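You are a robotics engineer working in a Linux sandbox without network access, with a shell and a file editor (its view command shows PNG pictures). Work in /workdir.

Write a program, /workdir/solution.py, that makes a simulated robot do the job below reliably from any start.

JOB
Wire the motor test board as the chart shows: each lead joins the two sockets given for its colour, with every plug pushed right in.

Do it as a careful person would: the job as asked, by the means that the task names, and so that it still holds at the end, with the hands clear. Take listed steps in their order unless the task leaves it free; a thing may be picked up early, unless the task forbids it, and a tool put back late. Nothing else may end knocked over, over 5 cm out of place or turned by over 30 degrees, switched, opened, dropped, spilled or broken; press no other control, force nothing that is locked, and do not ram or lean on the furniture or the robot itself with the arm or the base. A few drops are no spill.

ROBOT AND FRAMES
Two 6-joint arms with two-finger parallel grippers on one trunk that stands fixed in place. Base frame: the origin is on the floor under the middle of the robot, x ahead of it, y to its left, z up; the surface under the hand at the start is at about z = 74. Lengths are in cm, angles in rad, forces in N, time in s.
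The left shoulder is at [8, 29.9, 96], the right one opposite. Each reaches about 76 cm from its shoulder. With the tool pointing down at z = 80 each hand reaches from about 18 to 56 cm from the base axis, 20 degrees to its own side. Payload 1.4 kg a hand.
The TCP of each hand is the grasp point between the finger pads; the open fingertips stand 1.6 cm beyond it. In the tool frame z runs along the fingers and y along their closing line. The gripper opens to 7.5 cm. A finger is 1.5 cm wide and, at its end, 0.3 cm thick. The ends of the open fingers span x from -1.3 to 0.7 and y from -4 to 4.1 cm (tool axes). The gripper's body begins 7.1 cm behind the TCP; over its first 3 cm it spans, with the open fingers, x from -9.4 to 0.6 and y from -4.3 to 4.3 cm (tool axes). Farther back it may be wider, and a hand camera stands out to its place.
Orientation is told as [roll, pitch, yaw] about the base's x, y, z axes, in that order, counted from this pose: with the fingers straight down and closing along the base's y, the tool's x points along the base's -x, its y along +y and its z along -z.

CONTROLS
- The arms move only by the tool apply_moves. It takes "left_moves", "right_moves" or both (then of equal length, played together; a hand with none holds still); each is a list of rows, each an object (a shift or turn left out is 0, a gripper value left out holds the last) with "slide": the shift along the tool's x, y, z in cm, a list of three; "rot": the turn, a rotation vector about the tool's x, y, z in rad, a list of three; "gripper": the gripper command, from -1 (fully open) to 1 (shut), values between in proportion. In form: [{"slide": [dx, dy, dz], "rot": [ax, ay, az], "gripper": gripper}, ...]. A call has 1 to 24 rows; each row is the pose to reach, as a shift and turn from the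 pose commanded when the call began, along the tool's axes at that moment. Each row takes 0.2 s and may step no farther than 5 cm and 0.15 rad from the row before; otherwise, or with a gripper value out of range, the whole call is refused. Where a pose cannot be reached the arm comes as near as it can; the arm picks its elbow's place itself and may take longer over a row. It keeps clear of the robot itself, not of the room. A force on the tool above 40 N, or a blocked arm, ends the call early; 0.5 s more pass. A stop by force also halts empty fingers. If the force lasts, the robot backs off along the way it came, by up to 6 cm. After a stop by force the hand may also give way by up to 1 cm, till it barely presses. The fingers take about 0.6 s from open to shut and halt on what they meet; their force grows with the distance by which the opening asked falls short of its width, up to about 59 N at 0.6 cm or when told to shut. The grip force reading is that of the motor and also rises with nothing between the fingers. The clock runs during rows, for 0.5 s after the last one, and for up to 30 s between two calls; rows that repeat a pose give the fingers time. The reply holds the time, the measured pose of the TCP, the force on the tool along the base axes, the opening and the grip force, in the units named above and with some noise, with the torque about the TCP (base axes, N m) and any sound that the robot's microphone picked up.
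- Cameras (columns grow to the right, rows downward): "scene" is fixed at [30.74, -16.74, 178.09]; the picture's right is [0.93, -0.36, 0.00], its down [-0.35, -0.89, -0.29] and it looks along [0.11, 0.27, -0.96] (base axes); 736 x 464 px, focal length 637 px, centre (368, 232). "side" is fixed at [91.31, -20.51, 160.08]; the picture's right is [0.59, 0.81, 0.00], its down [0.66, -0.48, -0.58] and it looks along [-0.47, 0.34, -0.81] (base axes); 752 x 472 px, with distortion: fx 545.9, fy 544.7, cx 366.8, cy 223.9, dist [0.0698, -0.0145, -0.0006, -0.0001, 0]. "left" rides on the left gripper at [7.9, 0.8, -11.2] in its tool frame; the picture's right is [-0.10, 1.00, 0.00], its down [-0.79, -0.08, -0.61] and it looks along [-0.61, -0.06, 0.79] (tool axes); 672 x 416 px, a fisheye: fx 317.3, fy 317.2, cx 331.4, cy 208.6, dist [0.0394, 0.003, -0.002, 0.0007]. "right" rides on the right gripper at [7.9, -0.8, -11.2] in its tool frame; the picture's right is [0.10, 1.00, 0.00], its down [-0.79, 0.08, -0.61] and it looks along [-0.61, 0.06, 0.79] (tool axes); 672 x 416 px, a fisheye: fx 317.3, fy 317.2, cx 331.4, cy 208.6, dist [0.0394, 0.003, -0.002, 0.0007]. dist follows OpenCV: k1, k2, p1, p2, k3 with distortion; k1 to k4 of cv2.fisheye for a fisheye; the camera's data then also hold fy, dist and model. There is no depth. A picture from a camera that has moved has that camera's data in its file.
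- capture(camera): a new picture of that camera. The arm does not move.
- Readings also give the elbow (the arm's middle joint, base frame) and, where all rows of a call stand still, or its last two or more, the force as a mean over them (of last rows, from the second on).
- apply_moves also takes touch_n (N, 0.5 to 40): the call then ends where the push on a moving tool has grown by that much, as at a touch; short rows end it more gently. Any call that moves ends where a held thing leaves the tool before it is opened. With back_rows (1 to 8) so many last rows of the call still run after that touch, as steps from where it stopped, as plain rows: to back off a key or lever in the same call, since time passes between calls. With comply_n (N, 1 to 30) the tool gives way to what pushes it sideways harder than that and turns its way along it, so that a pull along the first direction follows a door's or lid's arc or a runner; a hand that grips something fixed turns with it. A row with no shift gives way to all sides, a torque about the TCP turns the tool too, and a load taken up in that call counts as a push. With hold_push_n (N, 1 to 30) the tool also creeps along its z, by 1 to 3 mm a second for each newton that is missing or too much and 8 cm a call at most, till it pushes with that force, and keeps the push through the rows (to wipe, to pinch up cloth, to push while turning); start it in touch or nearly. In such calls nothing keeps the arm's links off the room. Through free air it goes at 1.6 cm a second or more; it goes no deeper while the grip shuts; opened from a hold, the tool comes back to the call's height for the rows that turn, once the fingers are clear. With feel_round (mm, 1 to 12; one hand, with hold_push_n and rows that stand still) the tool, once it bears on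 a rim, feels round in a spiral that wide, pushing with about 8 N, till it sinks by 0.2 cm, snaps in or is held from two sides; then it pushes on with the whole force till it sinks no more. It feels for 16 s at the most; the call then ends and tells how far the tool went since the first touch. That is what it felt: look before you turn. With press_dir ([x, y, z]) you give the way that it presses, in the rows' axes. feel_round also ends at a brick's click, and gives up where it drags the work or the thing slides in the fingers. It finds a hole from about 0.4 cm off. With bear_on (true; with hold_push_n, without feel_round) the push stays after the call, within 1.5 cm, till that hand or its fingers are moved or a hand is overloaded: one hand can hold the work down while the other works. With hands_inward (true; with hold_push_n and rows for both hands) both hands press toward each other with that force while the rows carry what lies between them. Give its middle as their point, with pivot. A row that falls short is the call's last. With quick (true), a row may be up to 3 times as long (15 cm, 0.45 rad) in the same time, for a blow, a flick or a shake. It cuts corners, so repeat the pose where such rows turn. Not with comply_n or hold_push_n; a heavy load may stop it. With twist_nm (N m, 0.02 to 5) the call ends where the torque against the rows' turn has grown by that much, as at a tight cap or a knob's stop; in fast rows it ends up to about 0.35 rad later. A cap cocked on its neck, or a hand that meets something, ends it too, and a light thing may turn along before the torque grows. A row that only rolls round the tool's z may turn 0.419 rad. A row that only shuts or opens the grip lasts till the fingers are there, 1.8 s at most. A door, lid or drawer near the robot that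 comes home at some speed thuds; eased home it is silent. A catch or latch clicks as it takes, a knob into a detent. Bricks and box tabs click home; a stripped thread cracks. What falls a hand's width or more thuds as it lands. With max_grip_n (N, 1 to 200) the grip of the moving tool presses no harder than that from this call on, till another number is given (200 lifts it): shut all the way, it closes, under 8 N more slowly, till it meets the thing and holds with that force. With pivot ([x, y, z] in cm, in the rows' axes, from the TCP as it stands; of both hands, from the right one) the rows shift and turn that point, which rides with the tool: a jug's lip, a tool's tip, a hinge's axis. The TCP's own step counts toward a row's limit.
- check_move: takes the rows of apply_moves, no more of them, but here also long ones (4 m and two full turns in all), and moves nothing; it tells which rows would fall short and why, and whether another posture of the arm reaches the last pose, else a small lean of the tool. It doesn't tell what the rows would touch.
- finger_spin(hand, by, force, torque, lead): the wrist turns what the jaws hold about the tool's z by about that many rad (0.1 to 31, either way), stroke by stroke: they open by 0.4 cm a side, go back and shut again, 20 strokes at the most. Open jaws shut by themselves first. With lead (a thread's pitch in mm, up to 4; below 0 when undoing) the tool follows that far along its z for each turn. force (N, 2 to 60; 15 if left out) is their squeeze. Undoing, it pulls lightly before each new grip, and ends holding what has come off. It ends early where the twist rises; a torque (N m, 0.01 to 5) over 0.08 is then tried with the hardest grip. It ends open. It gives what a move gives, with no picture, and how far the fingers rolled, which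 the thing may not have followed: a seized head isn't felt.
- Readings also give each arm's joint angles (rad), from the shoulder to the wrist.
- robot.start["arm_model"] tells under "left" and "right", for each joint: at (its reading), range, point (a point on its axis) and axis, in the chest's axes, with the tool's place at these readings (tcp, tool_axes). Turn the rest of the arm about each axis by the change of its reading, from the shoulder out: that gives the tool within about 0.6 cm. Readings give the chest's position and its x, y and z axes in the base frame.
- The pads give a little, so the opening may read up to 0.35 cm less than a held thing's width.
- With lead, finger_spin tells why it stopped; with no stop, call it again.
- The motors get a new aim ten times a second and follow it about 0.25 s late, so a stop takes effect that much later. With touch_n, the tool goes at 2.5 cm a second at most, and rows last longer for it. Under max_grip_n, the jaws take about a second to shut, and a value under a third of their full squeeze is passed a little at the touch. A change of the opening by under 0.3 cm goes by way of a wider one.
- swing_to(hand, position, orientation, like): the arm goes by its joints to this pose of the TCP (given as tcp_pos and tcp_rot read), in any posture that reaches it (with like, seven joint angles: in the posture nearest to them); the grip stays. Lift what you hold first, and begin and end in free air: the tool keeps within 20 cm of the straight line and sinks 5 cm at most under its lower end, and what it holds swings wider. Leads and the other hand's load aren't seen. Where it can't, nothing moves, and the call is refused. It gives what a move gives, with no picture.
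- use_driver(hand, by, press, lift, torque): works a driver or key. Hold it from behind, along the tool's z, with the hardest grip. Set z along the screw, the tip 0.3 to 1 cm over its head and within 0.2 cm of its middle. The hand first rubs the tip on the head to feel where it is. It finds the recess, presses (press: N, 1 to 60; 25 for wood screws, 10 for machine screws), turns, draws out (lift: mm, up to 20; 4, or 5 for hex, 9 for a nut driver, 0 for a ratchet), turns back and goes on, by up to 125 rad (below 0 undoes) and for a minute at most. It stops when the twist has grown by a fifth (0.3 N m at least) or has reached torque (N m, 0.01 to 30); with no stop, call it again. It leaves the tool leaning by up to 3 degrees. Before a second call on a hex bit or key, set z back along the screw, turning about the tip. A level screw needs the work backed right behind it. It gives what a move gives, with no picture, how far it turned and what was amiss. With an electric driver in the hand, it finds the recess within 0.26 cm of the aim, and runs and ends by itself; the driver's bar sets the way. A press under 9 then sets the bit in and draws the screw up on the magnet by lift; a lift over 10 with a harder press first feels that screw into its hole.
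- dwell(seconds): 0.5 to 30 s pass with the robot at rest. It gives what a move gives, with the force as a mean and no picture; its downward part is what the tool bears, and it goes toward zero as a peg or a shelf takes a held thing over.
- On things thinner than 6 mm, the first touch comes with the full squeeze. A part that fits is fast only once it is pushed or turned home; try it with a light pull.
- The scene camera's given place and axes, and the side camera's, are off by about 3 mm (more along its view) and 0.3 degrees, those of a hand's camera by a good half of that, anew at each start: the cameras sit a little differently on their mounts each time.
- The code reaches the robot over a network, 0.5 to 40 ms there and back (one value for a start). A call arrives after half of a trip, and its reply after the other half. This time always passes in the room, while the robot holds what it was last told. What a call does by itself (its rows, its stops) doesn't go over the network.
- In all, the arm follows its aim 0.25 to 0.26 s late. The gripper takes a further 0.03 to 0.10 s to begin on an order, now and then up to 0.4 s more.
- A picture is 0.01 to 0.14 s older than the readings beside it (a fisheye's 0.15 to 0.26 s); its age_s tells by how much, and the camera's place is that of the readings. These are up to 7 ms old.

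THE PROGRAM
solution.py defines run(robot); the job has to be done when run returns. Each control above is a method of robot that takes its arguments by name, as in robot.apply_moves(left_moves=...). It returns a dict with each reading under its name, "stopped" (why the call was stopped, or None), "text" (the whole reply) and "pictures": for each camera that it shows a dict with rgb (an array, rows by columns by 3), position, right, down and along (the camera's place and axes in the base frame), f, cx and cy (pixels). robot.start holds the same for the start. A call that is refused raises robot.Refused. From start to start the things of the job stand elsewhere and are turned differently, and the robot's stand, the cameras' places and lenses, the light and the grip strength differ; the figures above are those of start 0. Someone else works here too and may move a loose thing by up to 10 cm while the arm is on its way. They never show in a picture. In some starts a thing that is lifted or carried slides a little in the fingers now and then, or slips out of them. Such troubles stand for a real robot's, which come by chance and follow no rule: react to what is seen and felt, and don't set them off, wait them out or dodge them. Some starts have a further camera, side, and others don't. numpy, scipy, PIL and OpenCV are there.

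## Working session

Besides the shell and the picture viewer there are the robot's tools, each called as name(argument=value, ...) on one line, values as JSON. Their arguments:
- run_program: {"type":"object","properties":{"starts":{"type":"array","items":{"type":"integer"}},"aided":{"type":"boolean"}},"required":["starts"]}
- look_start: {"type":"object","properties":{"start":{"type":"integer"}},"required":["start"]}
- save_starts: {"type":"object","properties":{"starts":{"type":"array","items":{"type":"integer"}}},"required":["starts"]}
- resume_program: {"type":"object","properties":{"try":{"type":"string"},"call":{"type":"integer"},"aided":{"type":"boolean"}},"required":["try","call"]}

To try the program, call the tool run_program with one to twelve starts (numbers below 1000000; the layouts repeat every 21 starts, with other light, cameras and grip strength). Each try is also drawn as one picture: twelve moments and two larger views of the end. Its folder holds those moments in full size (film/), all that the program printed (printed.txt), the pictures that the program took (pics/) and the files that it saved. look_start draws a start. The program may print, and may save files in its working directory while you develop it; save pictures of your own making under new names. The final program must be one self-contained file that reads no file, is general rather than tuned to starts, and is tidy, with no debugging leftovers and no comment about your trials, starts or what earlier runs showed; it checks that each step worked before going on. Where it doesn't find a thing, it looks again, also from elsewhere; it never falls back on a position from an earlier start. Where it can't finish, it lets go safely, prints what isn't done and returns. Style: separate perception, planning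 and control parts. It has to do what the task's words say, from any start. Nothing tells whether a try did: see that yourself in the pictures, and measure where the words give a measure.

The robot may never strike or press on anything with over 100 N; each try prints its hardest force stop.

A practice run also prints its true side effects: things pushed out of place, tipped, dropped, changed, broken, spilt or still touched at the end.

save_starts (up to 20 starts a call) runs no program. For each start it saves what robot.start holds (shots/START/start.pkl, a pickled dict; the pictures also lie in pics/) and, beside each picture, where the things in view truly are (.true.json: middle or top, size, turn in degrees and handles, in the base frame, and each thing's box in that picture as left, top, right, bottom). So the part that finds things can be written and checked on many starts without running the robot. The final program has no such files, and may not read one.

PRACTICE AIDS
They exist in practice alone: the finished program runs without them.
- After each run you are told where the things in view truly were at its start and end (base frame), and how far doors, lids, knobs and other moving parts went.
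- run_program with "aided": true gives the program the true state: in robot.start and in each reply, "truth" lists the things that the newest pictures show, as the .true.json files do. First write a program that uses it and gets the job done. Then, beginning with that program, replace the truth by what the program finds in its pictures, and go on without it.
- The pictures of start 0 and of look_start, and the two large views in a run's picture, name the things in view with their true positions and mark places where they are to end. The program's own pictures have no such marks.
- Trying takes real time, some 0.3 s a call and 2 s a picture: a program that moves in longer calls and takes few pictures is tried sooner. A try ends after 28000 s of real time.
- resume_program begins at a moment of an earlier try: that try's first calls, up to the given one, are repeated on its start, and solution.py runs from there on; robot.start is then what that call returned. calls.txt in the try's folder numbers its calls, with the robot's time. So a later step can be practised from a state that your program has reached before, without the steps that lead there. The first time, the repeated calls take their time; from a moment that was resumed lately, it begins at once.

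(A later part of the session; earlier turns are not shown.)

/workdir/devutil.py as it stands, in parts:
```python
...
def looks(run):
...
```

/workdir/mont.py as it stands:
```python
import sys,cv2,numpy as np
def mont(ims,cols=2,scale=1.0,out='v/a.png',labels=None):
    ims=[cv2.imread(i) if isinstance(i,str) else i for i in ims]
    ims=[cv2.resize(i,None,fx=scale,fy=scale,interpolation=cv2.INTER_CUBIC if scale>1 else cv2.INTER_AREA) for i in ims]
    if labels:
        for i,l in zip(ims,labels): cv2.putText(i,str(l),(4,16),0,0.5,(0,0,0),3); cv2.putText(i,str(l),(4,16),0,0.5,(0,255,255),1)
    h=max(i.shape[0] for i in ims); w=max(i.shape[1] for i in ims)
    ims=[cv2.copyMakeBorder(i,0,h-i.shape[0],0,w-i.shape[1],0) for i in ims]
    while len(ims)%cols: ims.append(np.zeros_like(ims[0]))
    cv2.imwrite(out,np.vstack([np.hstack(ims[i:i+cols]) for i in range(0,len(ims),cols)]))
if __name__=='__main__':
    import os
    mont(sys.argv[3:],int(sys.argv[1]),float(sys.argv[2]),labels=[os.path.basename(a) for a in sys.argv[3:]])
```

```bash
cd /workdir; for s in 98 82; do echo == $s; grep "STAGED\|TROUBLE\|next\|SEAT\|   ! \|travel force\|grasp" runs/031_start$s/notes.txt | cut -c1-150 | head -75; done
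```

```text
== 98
[12 t10 r31] next picks={'left': 'green', 'right': 'green'} place=None
[17 t22 r46] grasp grasp=[30  0  0] error=[-0.02  0.03  0.14  0.   -0.   -0.  ]
[23 t31 r73] grasp grasp=[30  0  0] error=[-0.06 -0.01 -0.08 -0.    0.01 -0.  ]
[52 t69 r188] SEAT 5 green truth=([54.5, -5.6, 79.1], 1)
[59 t85 r226] STAGED who=right at=[ 51.26 -20.02  85.66]
[60 t85 r227] TROUBLE what=a move ended early (staged drop right)
   ! 73 apply_moves None ['heard: pop']
[85 t123 r317] next picks={'left': 'red', 'right': 'red'} place=None
[90 t137 r335] grasp grasp=[ 30 -10   0] error=[-0.   -0.05  0.05  0.01  0.   -0.  ]
[96 t146 r357] grasp grasp=[30  0  0] error=[-0.05  0.03 -0.07 -0.    0.01 -0.  ]
[124 t183 r493] SEAT 0 red truth=([54.5, 17.8, 79.1], 1)
[152 t223 r616] SEAT 2 red truth=([54.5, 8.2, 79.1], 1)
[158 t229 r632] next picks={'left': 'blue', 'right': 'blue'} place=None
[162 t238 r640] grasp grasp=[30  0  0] error=[-0.04 -0.04  0.04 -0.   -0.01 -0.  ]
[168 t248 r658] grasp grasp=[30  0  0] error=[ 0.04 -0.01  0.04 -0.    0.    0.  ]
[172 t256 r692] STAGED who=left at=[ 45.16 -12.76  87.26]
[174 t257 r694] TROUBLE what=a move ended early (staged drop left)
[175 t262 r704] travel force f=[11.58 11.38]
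[176 t266 r712] TROUBLE what=something held a hand back with 12 N
[177 t270 r721] travel force f=[11.33 10.88]
[178 t275 r730] TROUBLE what=something held a hand back with 11 N
[179 t279 r738] travel force f=[11.44 10.77]
[180 t284 r747] TROUBLE what=something held a hand back with 11 N
[181 t288 r755] travel force f=[11.53 10.01]
[182 t293 r765] TROUBLE what=something held a hand back with 12 N
[183 t297 r773] travel force f=[11.96 10.55]
[184 t302 r781] TROUBLE what=something held a hand back with 12 N
[185 t306 r790] travel force f=[11.73 10.96]
[186 t310 r799] TROUBLE what=something held a hand back with 12 N
[187 t315 r806] travel force f=[11.61 10.74]
[188 t319 r813] TROUBLE what=something held a hand back with 12 N
[189 t323 r821] travel force f=[11.27 10.06]
[190 t327 r829] TROUBLE what=something held a hand back with 11 N
[191 t332 r836] travel force f=[11.69 11.73]
[192 t336 r844] TROUBLE what=something held a hand back with 12 N
[193 t340 r852] travel force f=[11.19 11.43]
[194 t344 r860] TROUBLE what=something held a hand back with 11 N
[195 t348 r868] travel force f=[11.28 10.  ]
[196 t353 r878] TROUBLE what=something held a hand back with 11 N
[197 t357 r889] travel force f=[11.19 11.09]
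[198 t361 r897] TROUBLE what=something held a hand back with 11 N
[199 t366 r905] travel force f=[10.82 10.32]
== 82
[12 t10 r34] next picks={'left': 'green', 'right': 'green'} place=None
[17 t22 r47] grasp grasp=[ 30 -10   0] error=[-0.01 -0.03  0.09 -0.    0.    0.  ]
[21 t29 r70] STAGED who=left at=[40.83 14.53 79.98]
[23 t30 r74] TROUBLE what=a move ended early (staged drop left)
[29 t37 r98] next picks={'left': 'yellow', 'right': 'yellow'} place=None
[33 t48 r116] grasp grasp=[30  0  0] error=[-0.08  0.03  0.06 -0.    0.   -0.  ]
[41 t59 r139] grasp grasp=[30  0  0] error=[ 0.04  0.02  0.13 -0.    0.01  0.  ]
[68 t96 r262] SEAT 1 yellow truth=([49.5, 18.6, 79.1], 1)
[93 t133 r351] SEAT 4 yellow truth=([49.5, 3.6, 79.1], 0)
[99 t141 r376] next picks={'left': 'black', 'right': 'black'} place=None
[104 t153 r389] grasp grasp=[30  0  0] error=[-0.09  0.03 -0.1  -0.    0.   -0.01]
[111 t163 r410] grasp grasp=[30  0  0] error=[-0.01 -0.1   0.15 -0.01  0.01  0.  ]
[115 t170 r437] STAGED who=left at=[37.77 12.77 84.7 ]
[117 t172 r439] TROUBLE what=a move ended early (staged drop left)
[128 t187 r482] next picks={'left': 'black', 'right': 'black'} place=None
[132 t198 r496] grasp grasp=[ 30 -10 -16] error=[-0.02 -0.09  0.01  0.01  0.   -0.01]
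[138 t206 r520] grasp grasp=[30  0  0] error=[-0.02 -0.07  0.01 -0.01  0.    0.  ]
[165 t242 r651] SEAT 3 black truth=([49.5, 9.0, 79.1], 1)
[197 t284 r738] SEAT 7 black truth=([49.5, -10.2, 79.1], 0)
[203 t291 r750] next picks={'left': 'red', 'right': 'red'} place=None
[207 t300 r757] grasp grasp=[30  0  0] error=[ 0.07 -0.03  0.   -0.   -0.   -0.01]
[215 t311 r771] grasp grasp=[30  0  0] error=[ 0.05  0.    0.18 -0.    0.01  0.01]
[223 t324 r796] STAGED who=right at=[37.9   3.66 93.53]
[224 t324 r798] TROUBLE what=a move ended early (staged drop right)
[247 t355 r848] next picks={'left': 'blue', 'right': 'blue'} place=None
[251 t367 r856] grasp grasp=[30  0  0] error=[ 0.02  0.06  0.1  -0.   -0.   -0.  ]
[258 t376 r869] grasp grasp=[30  0  0] error=[-0.03 -0.08  0.2  -0.    0.    0.01]
[286 t412 r951] SEAT 6 blue truth=([49.5, -6.0, 79.1], 1)
[327 t464 r1042] SEAT 9 blue truth=([49.5, -19.8, 79.1], 1)
[345 t484 r1081] next picks={'left': 'green', 'right': 'green'} place=None
[350 t495 r1094] grasp grasp=[30  0  0] error=[-0.02  0.1   0.18  0.01  0.   -0.01]
[357 t505 r1114] grasp grasp=[30  0  0] error=[-0.01 -0.06  0.21 -0.01  0.    0.01]
[385 t541 r1182] SEAT 5 green truth=([49.5, -0.6, 79.1], 1)
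[388 t550 r1195] STAGED who=right at=[ 40.71 -13.81  87.51]
[390 t552 r1197] TROUBLE what=a move ended early (staged drop right)
   ! 403 apply_moves None ['heard: pop']
[415 t588 r1262] next picks={'left': 'green'} place=(array([33.29, 19.06, 74.6 ]), array([-0.16,  0.99,  0.  ]))
[420 t598 r1278] grasp grasp=[ 30 -30   0] error=[-0.17  0.06  0.1   0.01  0.01 -0.  ]
[432 t613 r1317] next picks={'left': 'green'} place=(array([39.46, 19.85, 74.6 ]), array([0.14, 0.99, 0.  ]))
[436 t621 r1327] grasp grasp=[30  0  0] error=[-0.   -0.    0.02 -0.    0.    0.01]
[448 t636 r1361] next picks={'left': 'green'} place=(array([33.24, 19.76, 74.6 ]), array([-0.14,  0.99,  0.  ]))
[452 t644 r1375] grasp grasp=[30  0  0] error=[ 0.01 -0.01 -0.04  0.   -0.   -0.01]
[464 t657 r1402] next picks={'left': 'green'} place=(array([39.35, 19.69, 74.6 ]), array([0.14, 0.99, 0.  ]))
[469 t666 r1411] grasp grasp=[30  0  0] error=[ 0.01 -0.03  0.05  0.    0.   -0.  ]
[481 t681 r1437] next picks={'left': 'green'} place=(array([33.2, 19.6, 74.6]), array([-0.15,  0.99,  0.  ]))
[485 t690 r1445] grasp grasp=[30  0  0] error=[ 0.07  0.07  0.   -0.    0.   -0.  ]
[497 t703 r1474] next picks={'left': 'red', 'right': 'red'} place=None
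[501 t712 r1483] grasp grasp=[30  0  0] error=[ 0.04  0.01  0.14  0.    0.   -0.  ]
[510 t724 r1514] grasp grasp=[ 26  20 -24] error=[ 0.08  0.11  0.15  0.01 -0.01 -0.01]
[549 t776 r1672] SEAT 0 red truth=([49.5, 22.8, 79.1], 1)
[671 t936 r2105] SEAT 2 red truth=([49.5, 13.2, 79.1], 0)
[689 t954 r2145] next picks={'left': 'green'} place=(array([ 31.64, -16.87,  74.6 ]), array([-0., -1.,  0.]))
[694 t966 r2158] grasp grasp=[ 30 -30   0] error=[-0.03 -0.03  0.07 -0.    0.   -0.  ]
[718 t994 r2221] next picks={'left': 'green'} place=(array([31.66, 19.13, 74.6 ]), array([0., 1., 0.]))
[722 t1004 r2230] grasp grasp=[ 30 -30   0] error=[-0.08 -0.07  0.07 -0.    0.01  0.  ]
[747 t1035 r2301] next picks={'right': 'green'} place=(array([ 31.64, -16.87,  74.6 ]), array([-0., -1.,  0.]))
[754 t1048 r2315] grasp grasp=[30  0  0] error=[-0.13  0.04  0.26  0.01  0.02 -0.  ]
[778 t1076 r2374] next picks={'left': 'green'} place=(array([31.66, 19.13, 74.6 ]), array([0., 1., 0.]))
[782 t1086 r2384] grasp grasp=[ 30 -30   0] error=[ 0.06 -0.03  0.13  0.   -0.    0.01]
[807 t1117 r2457] next picks={'right': 'green'} place=(array([ 31.64, -16.87,  74.6 ]), array([-0., -1.,  0.]))
[814 t1129 r2472] grasp grasp=[30  0  0] error=[-0.07 -0.06  0.16  0.01  0.   -0.01]
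```

View /workdir/runs/031_start98/film.png

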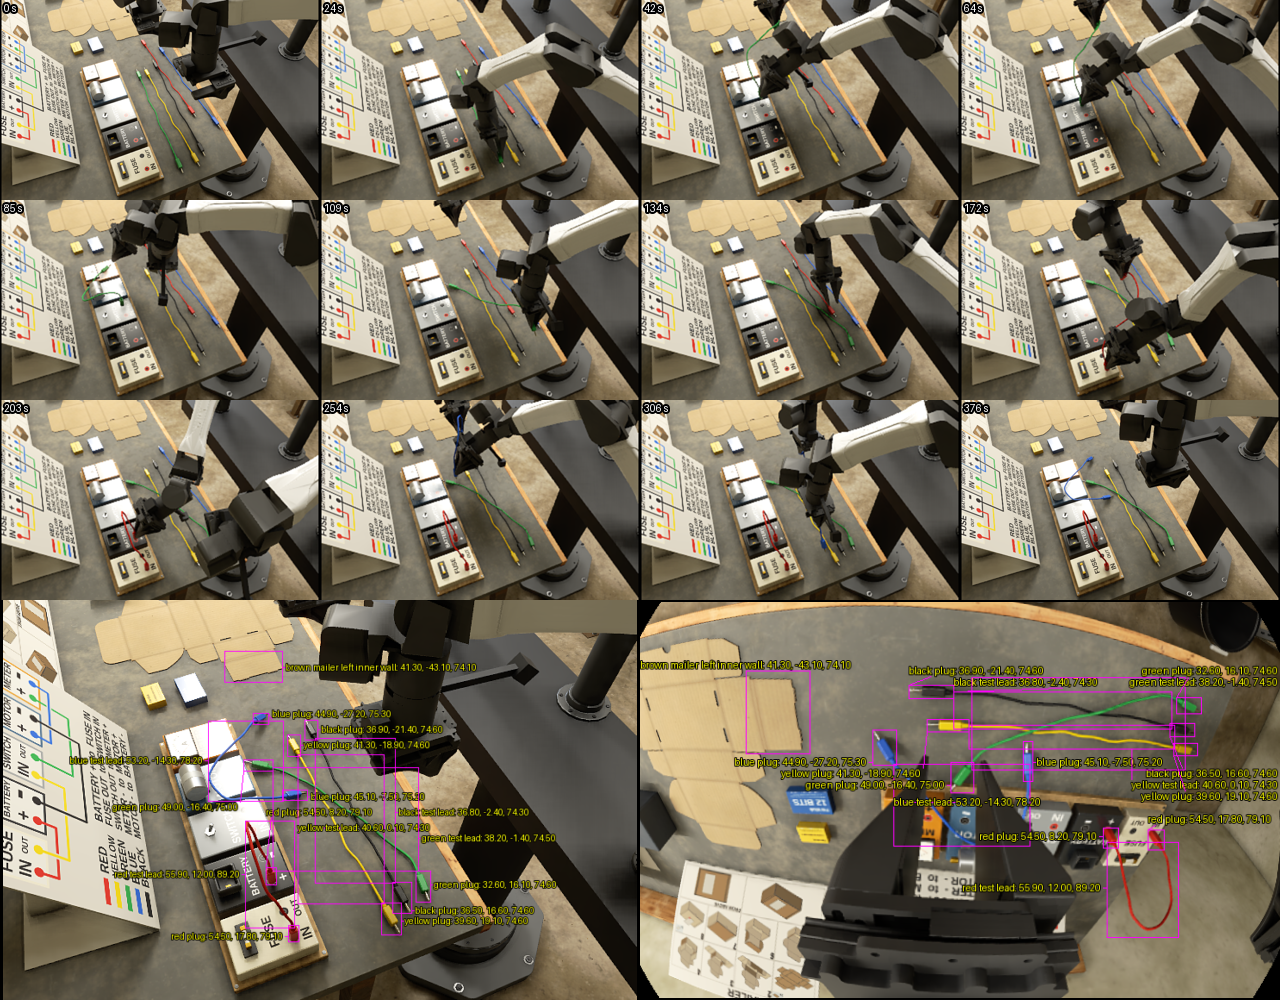

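```bash
cd /workdir; python3 - <<'EOF'
from devutil import *
L,K=looks('031_start98')
for e in L:
    if e[0]=='call' and 169<=e[1]<=177: r=e[4]; print(e[1],e[2],r.get('left_opening'),r.get('right_opening'),r.get('left_tcp_pos'),r.get('right_tcp_pos'))
L,K=looks('031_start82')
ns=[387,412,414,431,496,688,717,746]
ks=[K[min(K,key=lambda k:abs(k-n))] for n in ns]
for k in ks: print(k['n'],[(t['name'],t['centre']) for t in k['truth'] if t['name']=='green plug'])
mont([k['file'] for k in ks],2,1.0,labels=[f"{k['n']} {k['hand']}" for k in ks])
EOF
```

```text
169 apply_moves 1.12 1.11 [26.91, 6.1, 79.87] [31.14, -26.42, 75.76]
170 apply_moves 1.12 1.11 [26.91, 6.1, 79.88] [31.18, -25.69, 78.18]
171 apply_moves 1.12 1.11 [45.17, -12.73, 87.53] [40.81, -25.82, 89.45]
172 apply_moves 0.23 1.11 [45.16, -12.76, 87.26] [40.81, -25.82, 89.46]
173 swing_to 0.23 1.11 [45.17, -12.72, 87.21] [40.81, -25.82, 89.46]
174 swing_to 0.23 1.11 [45.17, -12.72, 87.21] [40.8, -25.81, 89.45]
175 apply_moves 0.23 1.11 [41.74, 10.49, 84.93] [35.25, -18.19, 85.07]
176 apply_moves 0.23 1.11 [45.11, -12.65, 87.19] [40.76, -25.87, 89.45]
177 apply_moves 0.23 1.11 [41.78, 10.39, 84.91] [35.23, -18.18, 85.15]
392 [('green plug', [49.5, -0.6, 79.1]), ('green plug', [30.1, -18.9, 74.8])]
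412 [('green plug', [36.5, 20.0, 74.8]), ('green plug', [36.4, -10.2, 74.8])]
414 [('green plug', [36.5, 20.0, 74.8]), ('green plug', [36.4, -10.2, 74.8])]
431 [('green plug', [32.1, 20.5, 74.9]), ('green plug', [36.3, -10.1, 74.8])]
496 [('green plug', [31.9, 20.2, 74.9]), ('green plug', [36.3, -10.1, 74.8])]
688 [('green plug', [29.0, 21.8, 74.8]), ('green plug', [49.9, 6.4, 79.2])]
717 [('green plug', [32.0, -16.8, 74.9]), ('green plug', [52.7, 7.2, 78.9])]
746 [('green plug', [27.1, 19.7, 74.9]), ('green plug', [52.3, 6.7, 78.7])]
```

View /workdir/v/a.png

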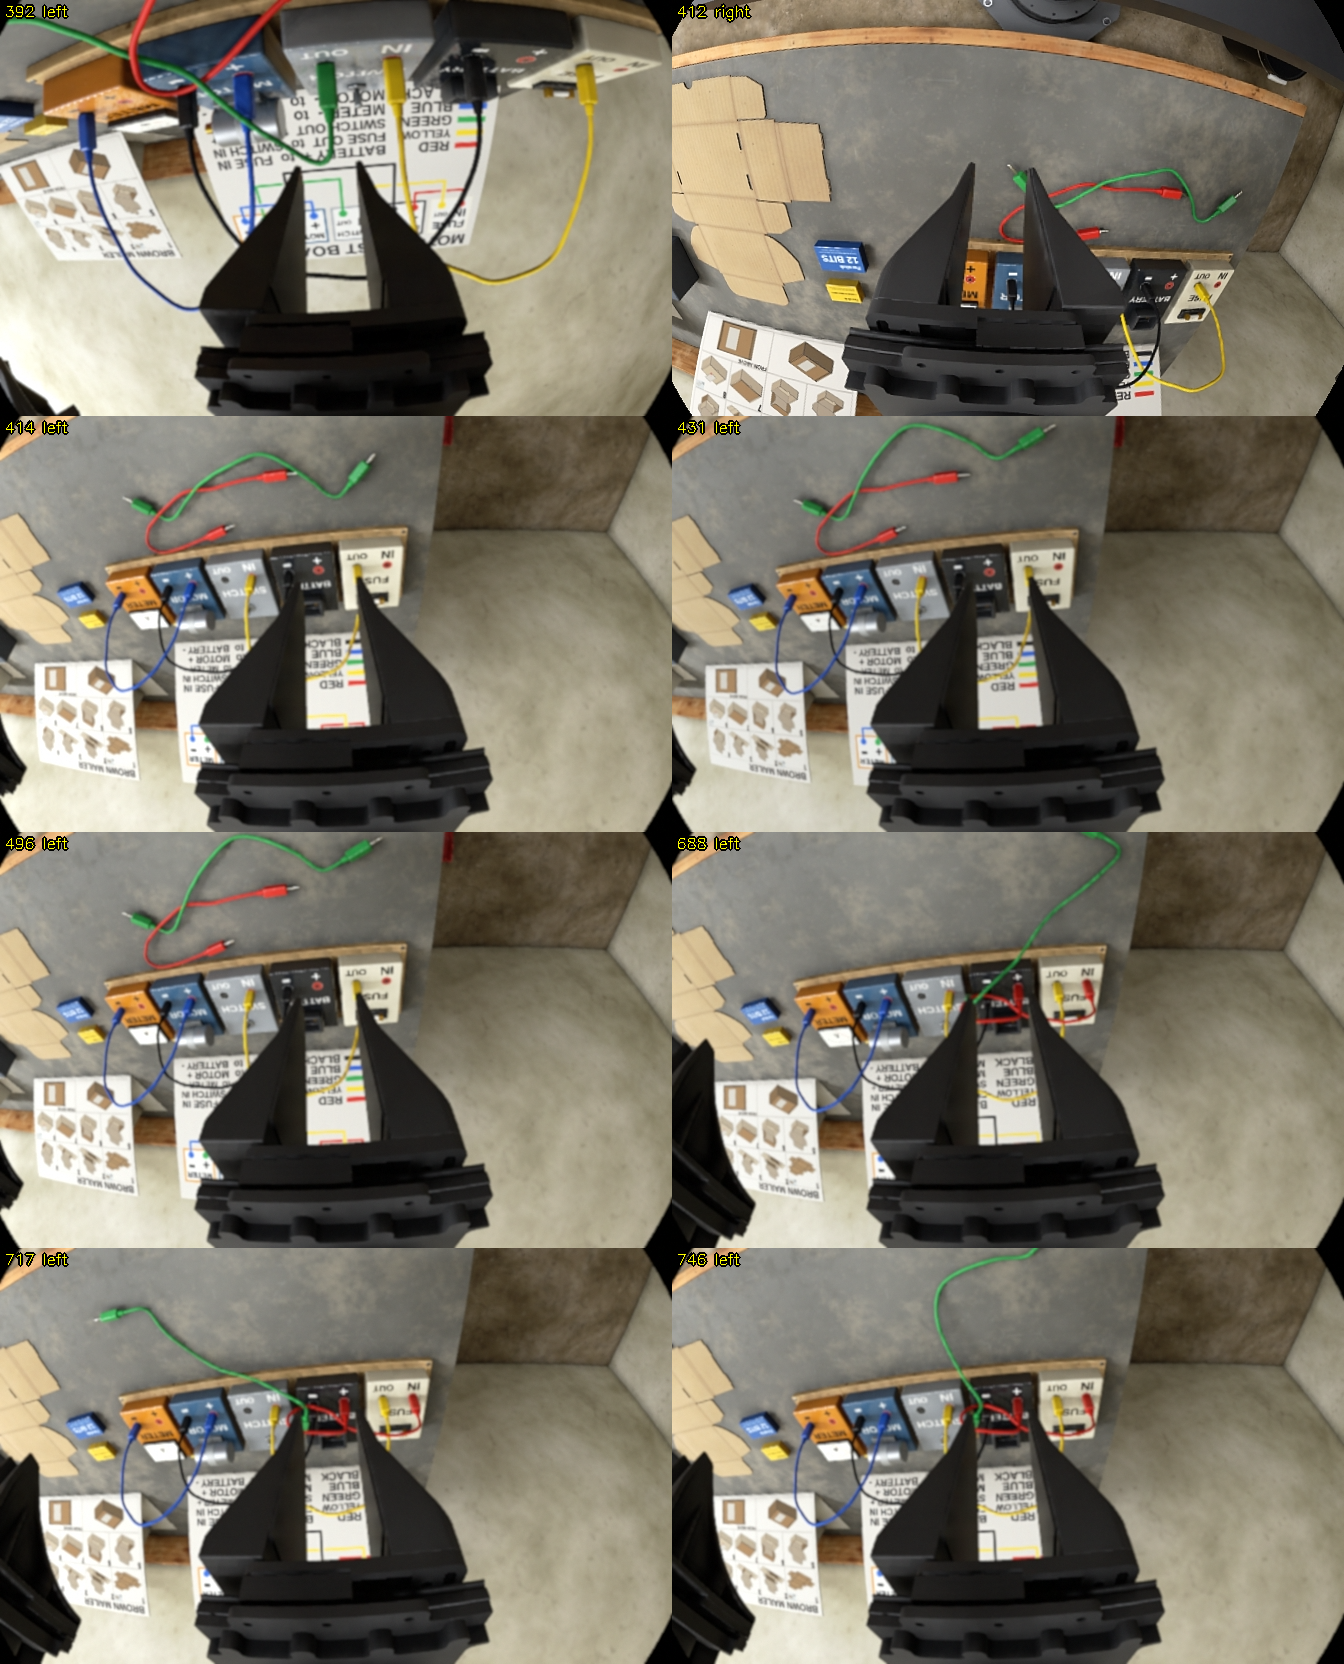

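```bash
cd /workdir; ls; wc -l src/*.py; cat opt.json; cat src/70_job.py
```

```text
__pycache__
build.py
calls.py
cloudless.py
dev.py
devbot.py
devutil.py
ed.py
held.py
lastpics.py
lib.py
lk.py
mont.py
nt.sh
old
opt.json
parts
pics
plan21.py
pr.py
pushes.py
resume.txt
runs
shots
solution.py
src
start0
stiff.py
surveys.py
tab.py
tmpl.png
trials.py
unused.py
v
   161 src/10_geometry.py
    76 src/20_view.py
   161 src/21_board.py
   263 src/22_plugs.py
   117 src/23_outline.py
   128 src/24_leads.py
    63 src/25_chart.py
   131 src/30_kinematics.py
   401 src/40_planning.py
   205 src/50_control.py
   309 src/60_skills.py
   152 src/70_job.py
    78 src/90_dev.py
    30 src/91_stage.py
  2275 total
{"limit":1600,"stage":{
"82":[["pick-right",1,"left",0,0.6],["plug_in-left",2,"left",0,0.6],["hover-left",3,"right",0,1.0],["plug_in-right",4,"right",1,0.6]],
"81":[["plug_in-left",1,"right",0,0.6],["hover-left",2,"left",0,0.5],["plug_in-right",3,"right",0,0.5],["hover-right",4,"right",0,0.5]],
"98":[["hover-right",1,"right",0,0.5],["plug_in-left",3,"left",0,1.0],["dip-left",4,"right",3,1.0]],
"73":[["hover-left",1,"left",0,0.5],["plug_in-right",2,"right",1,1.0],["plug_in-left",5,"right",0,1.0]]}}


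# ----------------------------------------------------------------------------------------------
# The job
# ----------------------------------------------------------------------------------------------

SURVEY_LEANS = (-7 * DEG, 14 * DEG)
MOST_SETBACKS = 14


class Job:
    """Find the board, read the chart, and wire lead after lead till none is left."""

    def __init__(self, robot):
        self.rig = Rig(robot)
        self.arms = self.rig.arms
        self.fixed_cameras = [camera for camera in robot.start["pictures"] if camera not in HANDS]
        self.skills = self.planner = None
        self.chart = None  # for each colour its two sockets, the left one first
        self.setbacks = Counter()  # for each colour
        self.colour = None  # of the lead in work

    def find_board(self):
        """Find the board with the fixed cameras; the hands' cameras have to bear that out."""
        eye = BoardEye()
        views = [View(self.rig.robot.start["pictures"][camera]) for camera in self.fixed_cameras]
        for hand in HANDS:
            self.rig.anchor(hand)
        for attempt in range(4):
            self.skills = Skills(self.rig, eye, eye.agree(views))
            self.planner = self.skills.planner
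            note("board", board=self.planner.board.p)  #DEV
            looks = self.skills.survey(SURVEY_LEANS[1], 5.0 * attempt)
            if any(placed for _, placed in looks):
                return
            views = [view for view, _ in looks] + [self.rig.picture(camera) for camera in self.fixed_cameras]
        raise Trouble("the board wasn't found")

    def chart_views(self):
        """Views of the chart, as they are needed: from the fixed cameras, then from the hands."""
        yield from map(self.rig.picture, self.fixed_cameras)
        for (aside, height), hand in itertools.product(((6, 24), (12, 20), (0, 28), (18, 26)), HANDS):
            stop = self.planner.before_chart(hand, aside, height)
            way = stop and self.planner.make_way(OTHER[hand], [stop])
            if way:
                self.skills.travel({hand: stop, OTHER[hand]: way})
                yield self.skills.look(hand)[0]

    def read_chart(self):
        readings = (ChartEye().read(view, self.planner.board) for view in self.chart_views())
        self.chart = next(filter(None, readings), None)
        if not self.chart:
            raise Trouble("the chart couldn't be read")
        for colour, sockets in self.chart.items():
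            print(f"Chart: {colour} joins", " and ".join(SOCKET_NAMES[index] for index in sockets))

    def unwired(self):
        seated = list(self.planner.seated.values()) if self.planner else []
        return [colour for colour in COLOURS if seated.count(colour) < 2]

    def check_sockets(self, looks):
        """Strike off the plugs whose sockets these looks show to be empty."""
        views = [view for view, placed in looks if placed]
        for index in self.skills.board_eye.empty_sockets(views, self.planner.board) & set(self.planner.seated):
            self.colour = self.planner.seated.pop(index)
            raise Trouble(f"the {self.colour} plug is no longer in {SOCKET_NAMES[index]}")

    def find_leads(self):
        """Find the leads that are still to be wired; look from elsewhere while one is missing."""
        evidences = []
        for out in (0.0, 9.0, -4.0):
            for lean in SURVEY_LEANS:
                looks = self.skills.survey(lean, out)
                self.check_sockets(looks)
                evidences += [Evidence(view, 40) for view, _ in looks]
            leads = {colour: self.skills.lead_eye.find(evidences, colour) for colour in self.unwired()}
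            if all(lead and len(lead.plugs) == 2 for lead in leads.values()):
                break
        self.planner.leads = {colour: lead for colour, lead in leads.items() if lead}

    def do_next(self):
        self.find_leads()
        step = self.planner.next_step(self.setbacks)
        if not step:
            raise Trouble("no lead was found that a hand can take")
        note("next", picks={hand: plug.colour for hand, plug in step.picks.items()}, place=step.place and (step.place.centre, step.place.axis))  #DEV
        for hand, plug in step.picks.items():
            self.colour = plug.colour
            try:
                self.skills.pick(hand, plug, step.place)
            except Trouble:
                self.planner.misses.append((hand, plug))
                raise
        if step.place:
            self.setbacks[self.colour] += 1
            self.skills.lay_down()
        else:
            for hand, index in zip(HANDS, self.chart[self.colour]):
                self.skills.plug_in(hand, index)

    def clear_up(self):
        """After a setback: get the lead in work back on the bench, and both hands empty."""
        skills, seated = self.skills, self.planner.seated
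        for hand, arm in self.arms.items():
            if arm.opening < 0.2 and hand in skills.in_socket:
                skills.leave(hand)
            elif arm.opening < 0.2:
                arm.held = None
                skills.resting.pop(hand, None)
            elif hand in skills.in_socket:
                skills.pull(hand)
        for colour in self.unwired():
            for hand, index in zip(HANDS, self.chart[colour]):
                if index in seated:
                    skills.unplug(hand, index)
        skills.lay_down()

    def wire_all(self):
        """It ends with the hands drawn back, on a look that shows no socket empty."""
        while sum(self.setbacks.values()) < MOST_SETBACKS:
            checkpoint(self)  #DEV
            try:
                self.clear_up()
                if not self.unwired():
                    return self.check_sockets(self.skills.survey(SURVEY_LEANS[1]))
                self.do_next()
            except Trouble as trouble:
                print(f"Setback: {trouble}")
                note("TROUBLE", what=trouble)  #DEV
                self.setbacks[self.colour] += 1
        raise Trouble("there were too many setbacks")

    def give_up(self):
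        """Lay down what the hands hold, let go and draw back, as far as each of these can be done."""
        for step in (self.clear_up, self.skills.let_go, self.skills.draw_back) if self.chart else ():
            try:
                step()
            except Exception as trouble:
                print(f"Setback: {trouble}")


def run(robot):
    job = Job(robot)
    try:
        job.find_board()
        job.read_chart()
        job.wire_all()
    except Exception as trouble:  # whatever it is, the hands have to let go safely
        if not isinstance(trouble, Trouble): traceback.print_exc(file=__import__("sys").stdout)  #DEV
        print(f"Giving up: {trouble}")
        job.give_up()
    print(f"Not wired: {', '.join(job.unwired())}" if job.unwired() else "All five leads are wired.")
```

```bash
cd /workdir; cat src/60_skills.py
```

```text
# ----------------------------------------------------------------------------------------------
# Control: what the hands can do with a plug
# ----------------------------------------------------------------------------------------------

HOME_FORCE, MOST_FORCE = 14.0, 20.0  # on a plug that has snapped in, and on one that hasn't
SKID = 0.1  # a pin that is set down skids this far away from its hand, as the wrist gives
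# Where the pin is tried, ahead and aside; a camera is the less sure of how far off the socket is.
DIPS = sorted(itertools.product((0, -0.3, 0.3, 0.6, -0.6), (0, 0.22, -0.22)),
              key=lambda spot: np.hypot(spot[0], 1.5 * spot[1]))
CAUGHT_FORCE = 8.0  # more than the joints' friction shows in free air


class Skills:
    """Each of these checks its own result, and raises Trouble where that isn't right."""

    def __init__(self, rig, board_eye, board):
        self.rig, self.arms, self.board_eye = rig, rig.arms, board_eye
        self.lead_eye = LeadEye(board)
        self.planner = Planner(self.arms, board)
        self.yaws = {}  # the way the hand faced at each socket that it filled
        self.in_socket = {}  # for a hand whose plug may stick in a socket, which one
        self.resting = {}  # for a hand whose plug is just off the bench, the pose that puts it down

    def look(self, hand):
        """A view from a hand, and whether the board in it told where that hand is."""
        arm, view = self.arms[hand], self.rig.hide_hands(self.rig.picture(hand), hand)
        of_board = view.at(view.pose)
        for plug in self.planner.plugs_at({hand: self.planner.here(hand) for hand in HANDS}):
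            for corners in plug.corners():
                of_board.hide(corners, 1)
        for doubt in (1.2, 0.6, 3.0) if arm.calibration.latest else (3.0, 5.0):
            fixed = self.board_eye.fix(of_board, self.planner.board, doubt)
            if fixed:
                arm.calibration.add(arm.q, arm.read.twist_to(fixed.pose * arm.mount.inv()))
                view = view.at(fixed.pose)
                break
        note_look(self, hand, of_board.pose, fixed, doubt)  #DEV
        return view, fixed is not None

    def travel(self, goals, grips=None, stride=3.5):
        """Take the hands to their goals; if something holds one of them back, they return."""
        starts = {hand: self.planner.here(hand) for hand in goals}
        ways = self.planner.journey(goals, stride) if all(goals.values()) else None
        if not ways:
            raise Trouble("there is no free way for the hands")
        self.rig.follow(ways, grips)
        note_travel(self)  #DEV
        pull = max(norm(arm.force) for arm in self.arms.values())
        if pull > CAUGHT_FORCE:
            self.rig.follow({hand: way[::-1] + [starts[hand]] for hand, way in ways.items()})
            raise Trouble(f"something held a hand back with {pull:.0f} N")
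        for hand, arm in self.arms.items():
            if arm.held and arm.opening < 0.2:
                raise Trouble(f"the {hand} hand has lost the {arm.held.colour} plug")

    def survey(self, lean, out=0.0):
        """A look at the bench from both hands."""
        self.travel({hand: self.planner.survey(hand, lean, out) for hand in HANDS}, {hand: OPENING for hand in HANDS})
        return [self.look(hand) for hand in HANDS]

    def grasp_of(self, hand, plug, place):
        grasp, _ = self.planner.grasp(hand, plug, place)
        if not grasp:
            raise Trouble(f"the {hand} hand has no room to take the {plug.colour} plug")
        return grasp

    def come_over(self, hand, plug, place):
        """Bring a hand over a lying plug; returns the plug as it is seen from there."""
        planner = self.planner
        for _ in range(4):
            grasp = self.grasp_of(hand, plug, place)
            low, *stops = (planner.stop(hand, grasp.pose(plug).shifted(rise * UP), opening=grasp.opening)
                           for rise in (0, *LOOK_RISES))
            stops, found = [stop for stop in stops if stop], None
            for stop in stops:
                self.travel({hand: stop, OTHER[hand]: planner.make_way(OTHER[hand], [low, stops[0], stop])},
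                            {hand: grasp.opening})
                view, fixed = self.look(hand)
                other = self.arms[OTHER[hand]]
                for corners in other.held.carried_by(other.pose).corners() if other.held else ():
                    view.hide(corners, 6)
                found = self.lead_eye.find_again(view, plug)
                if found and fixed:
                    break
            if not found:
                break
            before, plug = plug, found
            if norm(plug.centre - before.centre) < 1.5 and plug.axis @ before.axis > np.cos(14 * DEG):
                return plug
            if norm(plug.centre - before.centre) > 3.0 and not self.arms[OTHER[hand]].held:
                break
        raise Trouble(f"the {plug.colour} plug isn't where it was")

    def close_on(self, hand, plug, on_edge=False):
        """Shut the fingers; they hold the plug if they stop at its width, or at its diagonal where it
        may lie on an edge."""
        arm = self.arms[hand]
        self.rig.grip(hand, 0)
        held = plug.seen_from(arm.pose)
        note("held", opening=arm.opening, centre=held.centre, axis=held.axis)  #DEV
        if 0.85 < arm.opening < (1.75 if on_edge else 1.35):
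            arm.held = Plug(plug.colour, held.centre * (1, 0, 1), unit(held.axis * (1, 0, 1)))
        return arm.held

    def pick(self, hand, plug, place=None):
        """Take a plug from the bench, to put it in or to move it to a place."""
        arm, rig = self.arms[hand], self.rig
        for again in (False, True):
            plug = self.come_over(hand, plug, place)
            grasp = self.grasp_of(hand, plug, place)
            pose = grasp.pose(plug)
            rig.nudge(hand, pose.shifted(1.6 * UP), stride=2.0, opening=grasp.opening)
            rig.aim(hand, np.zeros(3), pose.p + 1.6 * UP, 0.15, 2)
            rig.aim(hand, np.zeros(3), pose.p, 0.12, 2)
            note("grasp", grasp=grasp, error=pose.twist_to(arm.pose))  #DEV
            if self.close_on(hand, plug, place or again and self.planner.elbow_room(plug) > 1.8):
                self.resting[hand] = grasp.pose(place or plug)
                rig.shift(hand, 2.5 * UP - 0.7 * plug.axis)
                if arm.opening > 0.85:
                    return
                del self.resting[hand]
            print(f"The {hand} fingers closed to {arm.opening:.1f} cm, which isn't a plug's width.")
            self.release([hand], 3.0)
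        raise Trouble(f"the {hand} hand got no hold of the {plug.colour} plug")

    def release(self, hands, rise):
        for hand in hands:
            self.arms[hand].held = None
        self.rig.play({}, {hand: OPENING for hand in hands}, rest=2)
        self.rig.play({hand: steps_between(self.arms[hand].command, self.arms[hand].command.shifted(rise * UP), 2.0)
                       for hand in hands})

    def set_down(self, hand):
        """Carry a plug that is just off the bench to its resting place, and let go."""
        pose = self.resting.pop(hand)
        over = self.planner.stop(hand, pose.shifted(2.5 * UP))
        try:
            self.travel({hand: over, OTHER[hand]: self.planner.make_way(OTHER[hand], [over])}, stride=2.0)
            self.rig.nudge(hand, pose.shifted(0.2 * UP))
        finally:
            self.release([hand], 5.0)

    def measure(self, hand):
        """Find how the plug sits in the fingers, by the cameras of both hands."""
        arm = self.arms[hand]
        views = {camera: self.look(camera)[0] for camera in HANDS}
        views[hand].hidden = np.zeros_like(views[hand].hidden)
        views[OTHER[hand]] = self.rig.hide_hands(views[OTHER[hand]], OTHER[hand], 1)
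        plug = fit_held(list(views.values()), arm.held, arm.pose, arm.opening)
        note_held(self, hand, plug, views)  #DEV
        if plug.score < 0.28:
            raise Trouble(f"the {plug.colour} plug can't be made out in the {hand} hand")
        arm.held = plug.seen_from(arm.pose)

    def approach(self, hand, held, index):
        approach = self.planner.approach(hand, held, index)
        if not approach:
            raise Trouble(f"the {hand} hand can't bring the {held.colour} plug to {SOCKET_NAMES[index]}")
        return approach

    def hover(self, hand, index):
        """Set the pin's tip a little over a socket, by eye."""
        arm, rig, socket, yaw = self.arms[hand], self.rig, self.planner.socket(index), self.yaws[index]
        over = socket - SKID * heading(yaw) + 0.7 * UP
        rig.nudge(hand, holding_pose(arm.held, socket + 2.0 * UP, yaw), stride=2.0, rest=2)
        self.look(hand)
        rig.nudge(hand, holding_pose(arm.held, over, yaw))
        for _ in range(3):
            rig.aim(hand, arm.held.tip, over, 0.1, 3)
            self.look(hand)
            note_tip(self, hand, index)  #DEV
            if norm((arm.pose.out(arm.held.tip) - over)[:2]) < 0.2:
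                break

    def depth(self, hand):
        """How deep the held pin is in its socket."""
        tip = self.arms[hand].held.tip
        return (self.planner.socket(self.in_socket[hand]) - self.arms[hand].pose_bearing(tip).out(tip))[2]

    def dip(self, hand, index, upright):
        """Lower the pin into the socket's mouth; where it meets the rim, lift it and try a little aside.
        Whether it went in."""
        arm, rig, tip = self.arms[hand], self.rig, self.arms[hand].held.tip
        self.in_socket[hand] = index
        for ahead, aside in DIPS:
            spot = self.planner.socket(index) + turn(self.yaws[index] * UP) @ (ahead - SKID, aside, 0.2)
            rig.aim(hand, tip, spot, 0.09, 4)
            note_tip(self, hand, index)  #DEV
            rig.shift(hand, -0.5 * UP, stride=0.3, rest=2)
            for _ in range(8):
                force, depth = arm.felt_at(tip)[2], self.depth(hand)
                note_push(self, hand, index, upright, "")  #DEV
                if depth > 0.6:
                    return True
                if force > (3.0 if depth < 0.3 else 9.0):
                    break
                rig.drive(hand, tip, upright, -0.2, 0.7 + 0.08 * force)
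            rig.push(hand, tip, np.r_[(0.35 + max(depth, 0)) * UP, 0, 0, 0], arm.felt_at(tip))
        return False

    def press(self, hand, upright):
        """Push the plug home by steps, upright and free of side load, and wiggle it if it sticks. Whether
        it snapped in."""
        arm, rig, tip = self.arms[hand], self.rig, self.arms[hand].held.tip
        heard, wiggled = "", False
        for _ in range(16):
            force = arm.felt_at(tip)[2]
            if force > (HOME_FORCE if "snap" in heard else MOST_FORCE):
                break
            if force > HOME_FORCE and not wiggled:
                heard, wiggled = heard + rig.wiggle(hand), True
            else:
                heard += rig.drive(hand, tip, upright, -0.2, 0.7 + 0.08 * force)
            note_push(self, hand, self.in_socket[hand], upright, heard)  #DEV
        rig.ease(hand, tip)
        note_push(self, hand, self.in_socket[hand], upright, heard)  #DEV
        return "snap" in heard

    def pull(self, hand):
        """Draw the held plug straight out of its socket."""
        arm = self.arms[hand]
        upright, tip = arm.pose.R, arm.held.tip
        for _ in range(20):
            note_push(self, hand, self.in_socket[hand], upright, "")  #DEV
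            if self.depth(hand) < -0.3:
                del self.in_socket[hand]
                return self.rig.shift(hand, 1.5 * UP)
            if arm.felt_at(tip)[2] < -MOST_FORCE:
                break
            self.rig.drive(hand, tip, upright, 0.35, 1.2)
        self.rig.ease(hand, tip)
        raise Trouble(f"the {arm.held.colour} plug doesn't come out of its socket")

    def leave(self, hand):
        """Let go of a plug that stands in a socket, and draw back."""
        arm, index = self.arms[hand], self.in_socket.pop(hand)
        self.planner.seated[index], arm.held = arm.held.colour, None
        self.rig.grip(hand, OPENING)
        self.rig.shift(hand, -7 * heading(self.yaws[index]) + 2 * UP, stride=2.0, rest=2)

    def plug_in(self, hand, index):
        """Put the held plug in a socket, right home, and let go."""
        arm, other = self.arms[hand], OTHER[hand]
        self.resting.clear()
        for _ in range(3):
            approach = self.approach(hand, arm.held, index)
            if not self.arms[other].held:
                self.travel({other: approach.plugging[other]}, stride=2.5)
            self.travel(approach.measuring, stride=2.5)
            self.measure(hand)
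            approach = self.approach(hand, arm.held, index)
            self.travel(approach.plugging, stride=2.5)
            self.yaws[index] = approach.yaw
            self.hover(hand, index)
            upright = arm.pose.R
            if self.dip(hand, index, upright) and self.press(hand, upright):
                self.leave(hand)
                note_seat(self, hand, index)  #DEV
                return
            print(f"The {arm.held.colour} plug didn't snap into {SOCKET_NAMES[index]}.")
            self.pull(hand)
        raise Trouble(f"the {arm.held.colour} plug won't go into {SOCKET_NAMES[index]}")

    def unplug(self, hand, index):
        """Take hold of a plug in a socket and draw it out."""
        rig, planner = self.rig, self.planner
        plug, held = planner.standing(planner.seated[index], index), well_held(planner.seated[index])
        approach = self.approach(hand, held, index)
        self.yaws[index] = approach.yaw
        self.travel(approach.plugging, {hand: OPENING}, stride=2.5)
        self.look(hand)
        pose, back = holding_pose(held, plug.tip + 0.15 * UP, self.yaws[index]), -heading(self.yaws[index])
        rig.nudge(hand, pose.shifted(3.5 * back + 1.0 * UP), stride=2.0, rest=2)
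        self.look(hand)
        rig.nudge(hand, pose.shifted(2.0 * back + 0.2 * UP))
        rig.aim(hand, np.zeros(3), pose.p, 0.12, 3)
        if not self.close_on(hand, plug):
            rig.grip(hand, OPENING)
            rig.shift(hand, 7 * back + 2 * UP, stride=2.0)
            raise Trouble(f"the {hand} hand got no hold of the plug in {SOCKET_NAMES[index]}")
        self.in_socket[hand] = index
        del planner.seated[index]
        self.pull(hand)

    def lay_down(self):
        """Lay the lead that the hands hold on the bench, along the board, and let go."""
        planner = self.planner
        for hand in list(self.resting):
            self.set_down(hand)
        hands = [hand for hand in HANDS if self.arms[hand].held]
        if not hands:
            return
        for height in (8.0, 3.0, 0.6):
            goals = {hand: planner.laying(hand, height) for hand in hands}
            if len(hands) == 1:
                goals[OTHER[hands[0]]] = planner.make_way(OTHER[hands[0]], goals.values())
            if all(goals.values()) or height < 1:
                self.travel(goals, stride=2.0)
        self.release(hands, 6.0)

    def let_go(self):
        self.rig.play({}, {hand: OPENING for hand in HANDS}, rest=2)
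        for arm in self.arms.values():
            arm.held = None

    def draw_back(self):
        self.travel({hand: self.planner.survey(hand) for hand in HANDS})
```

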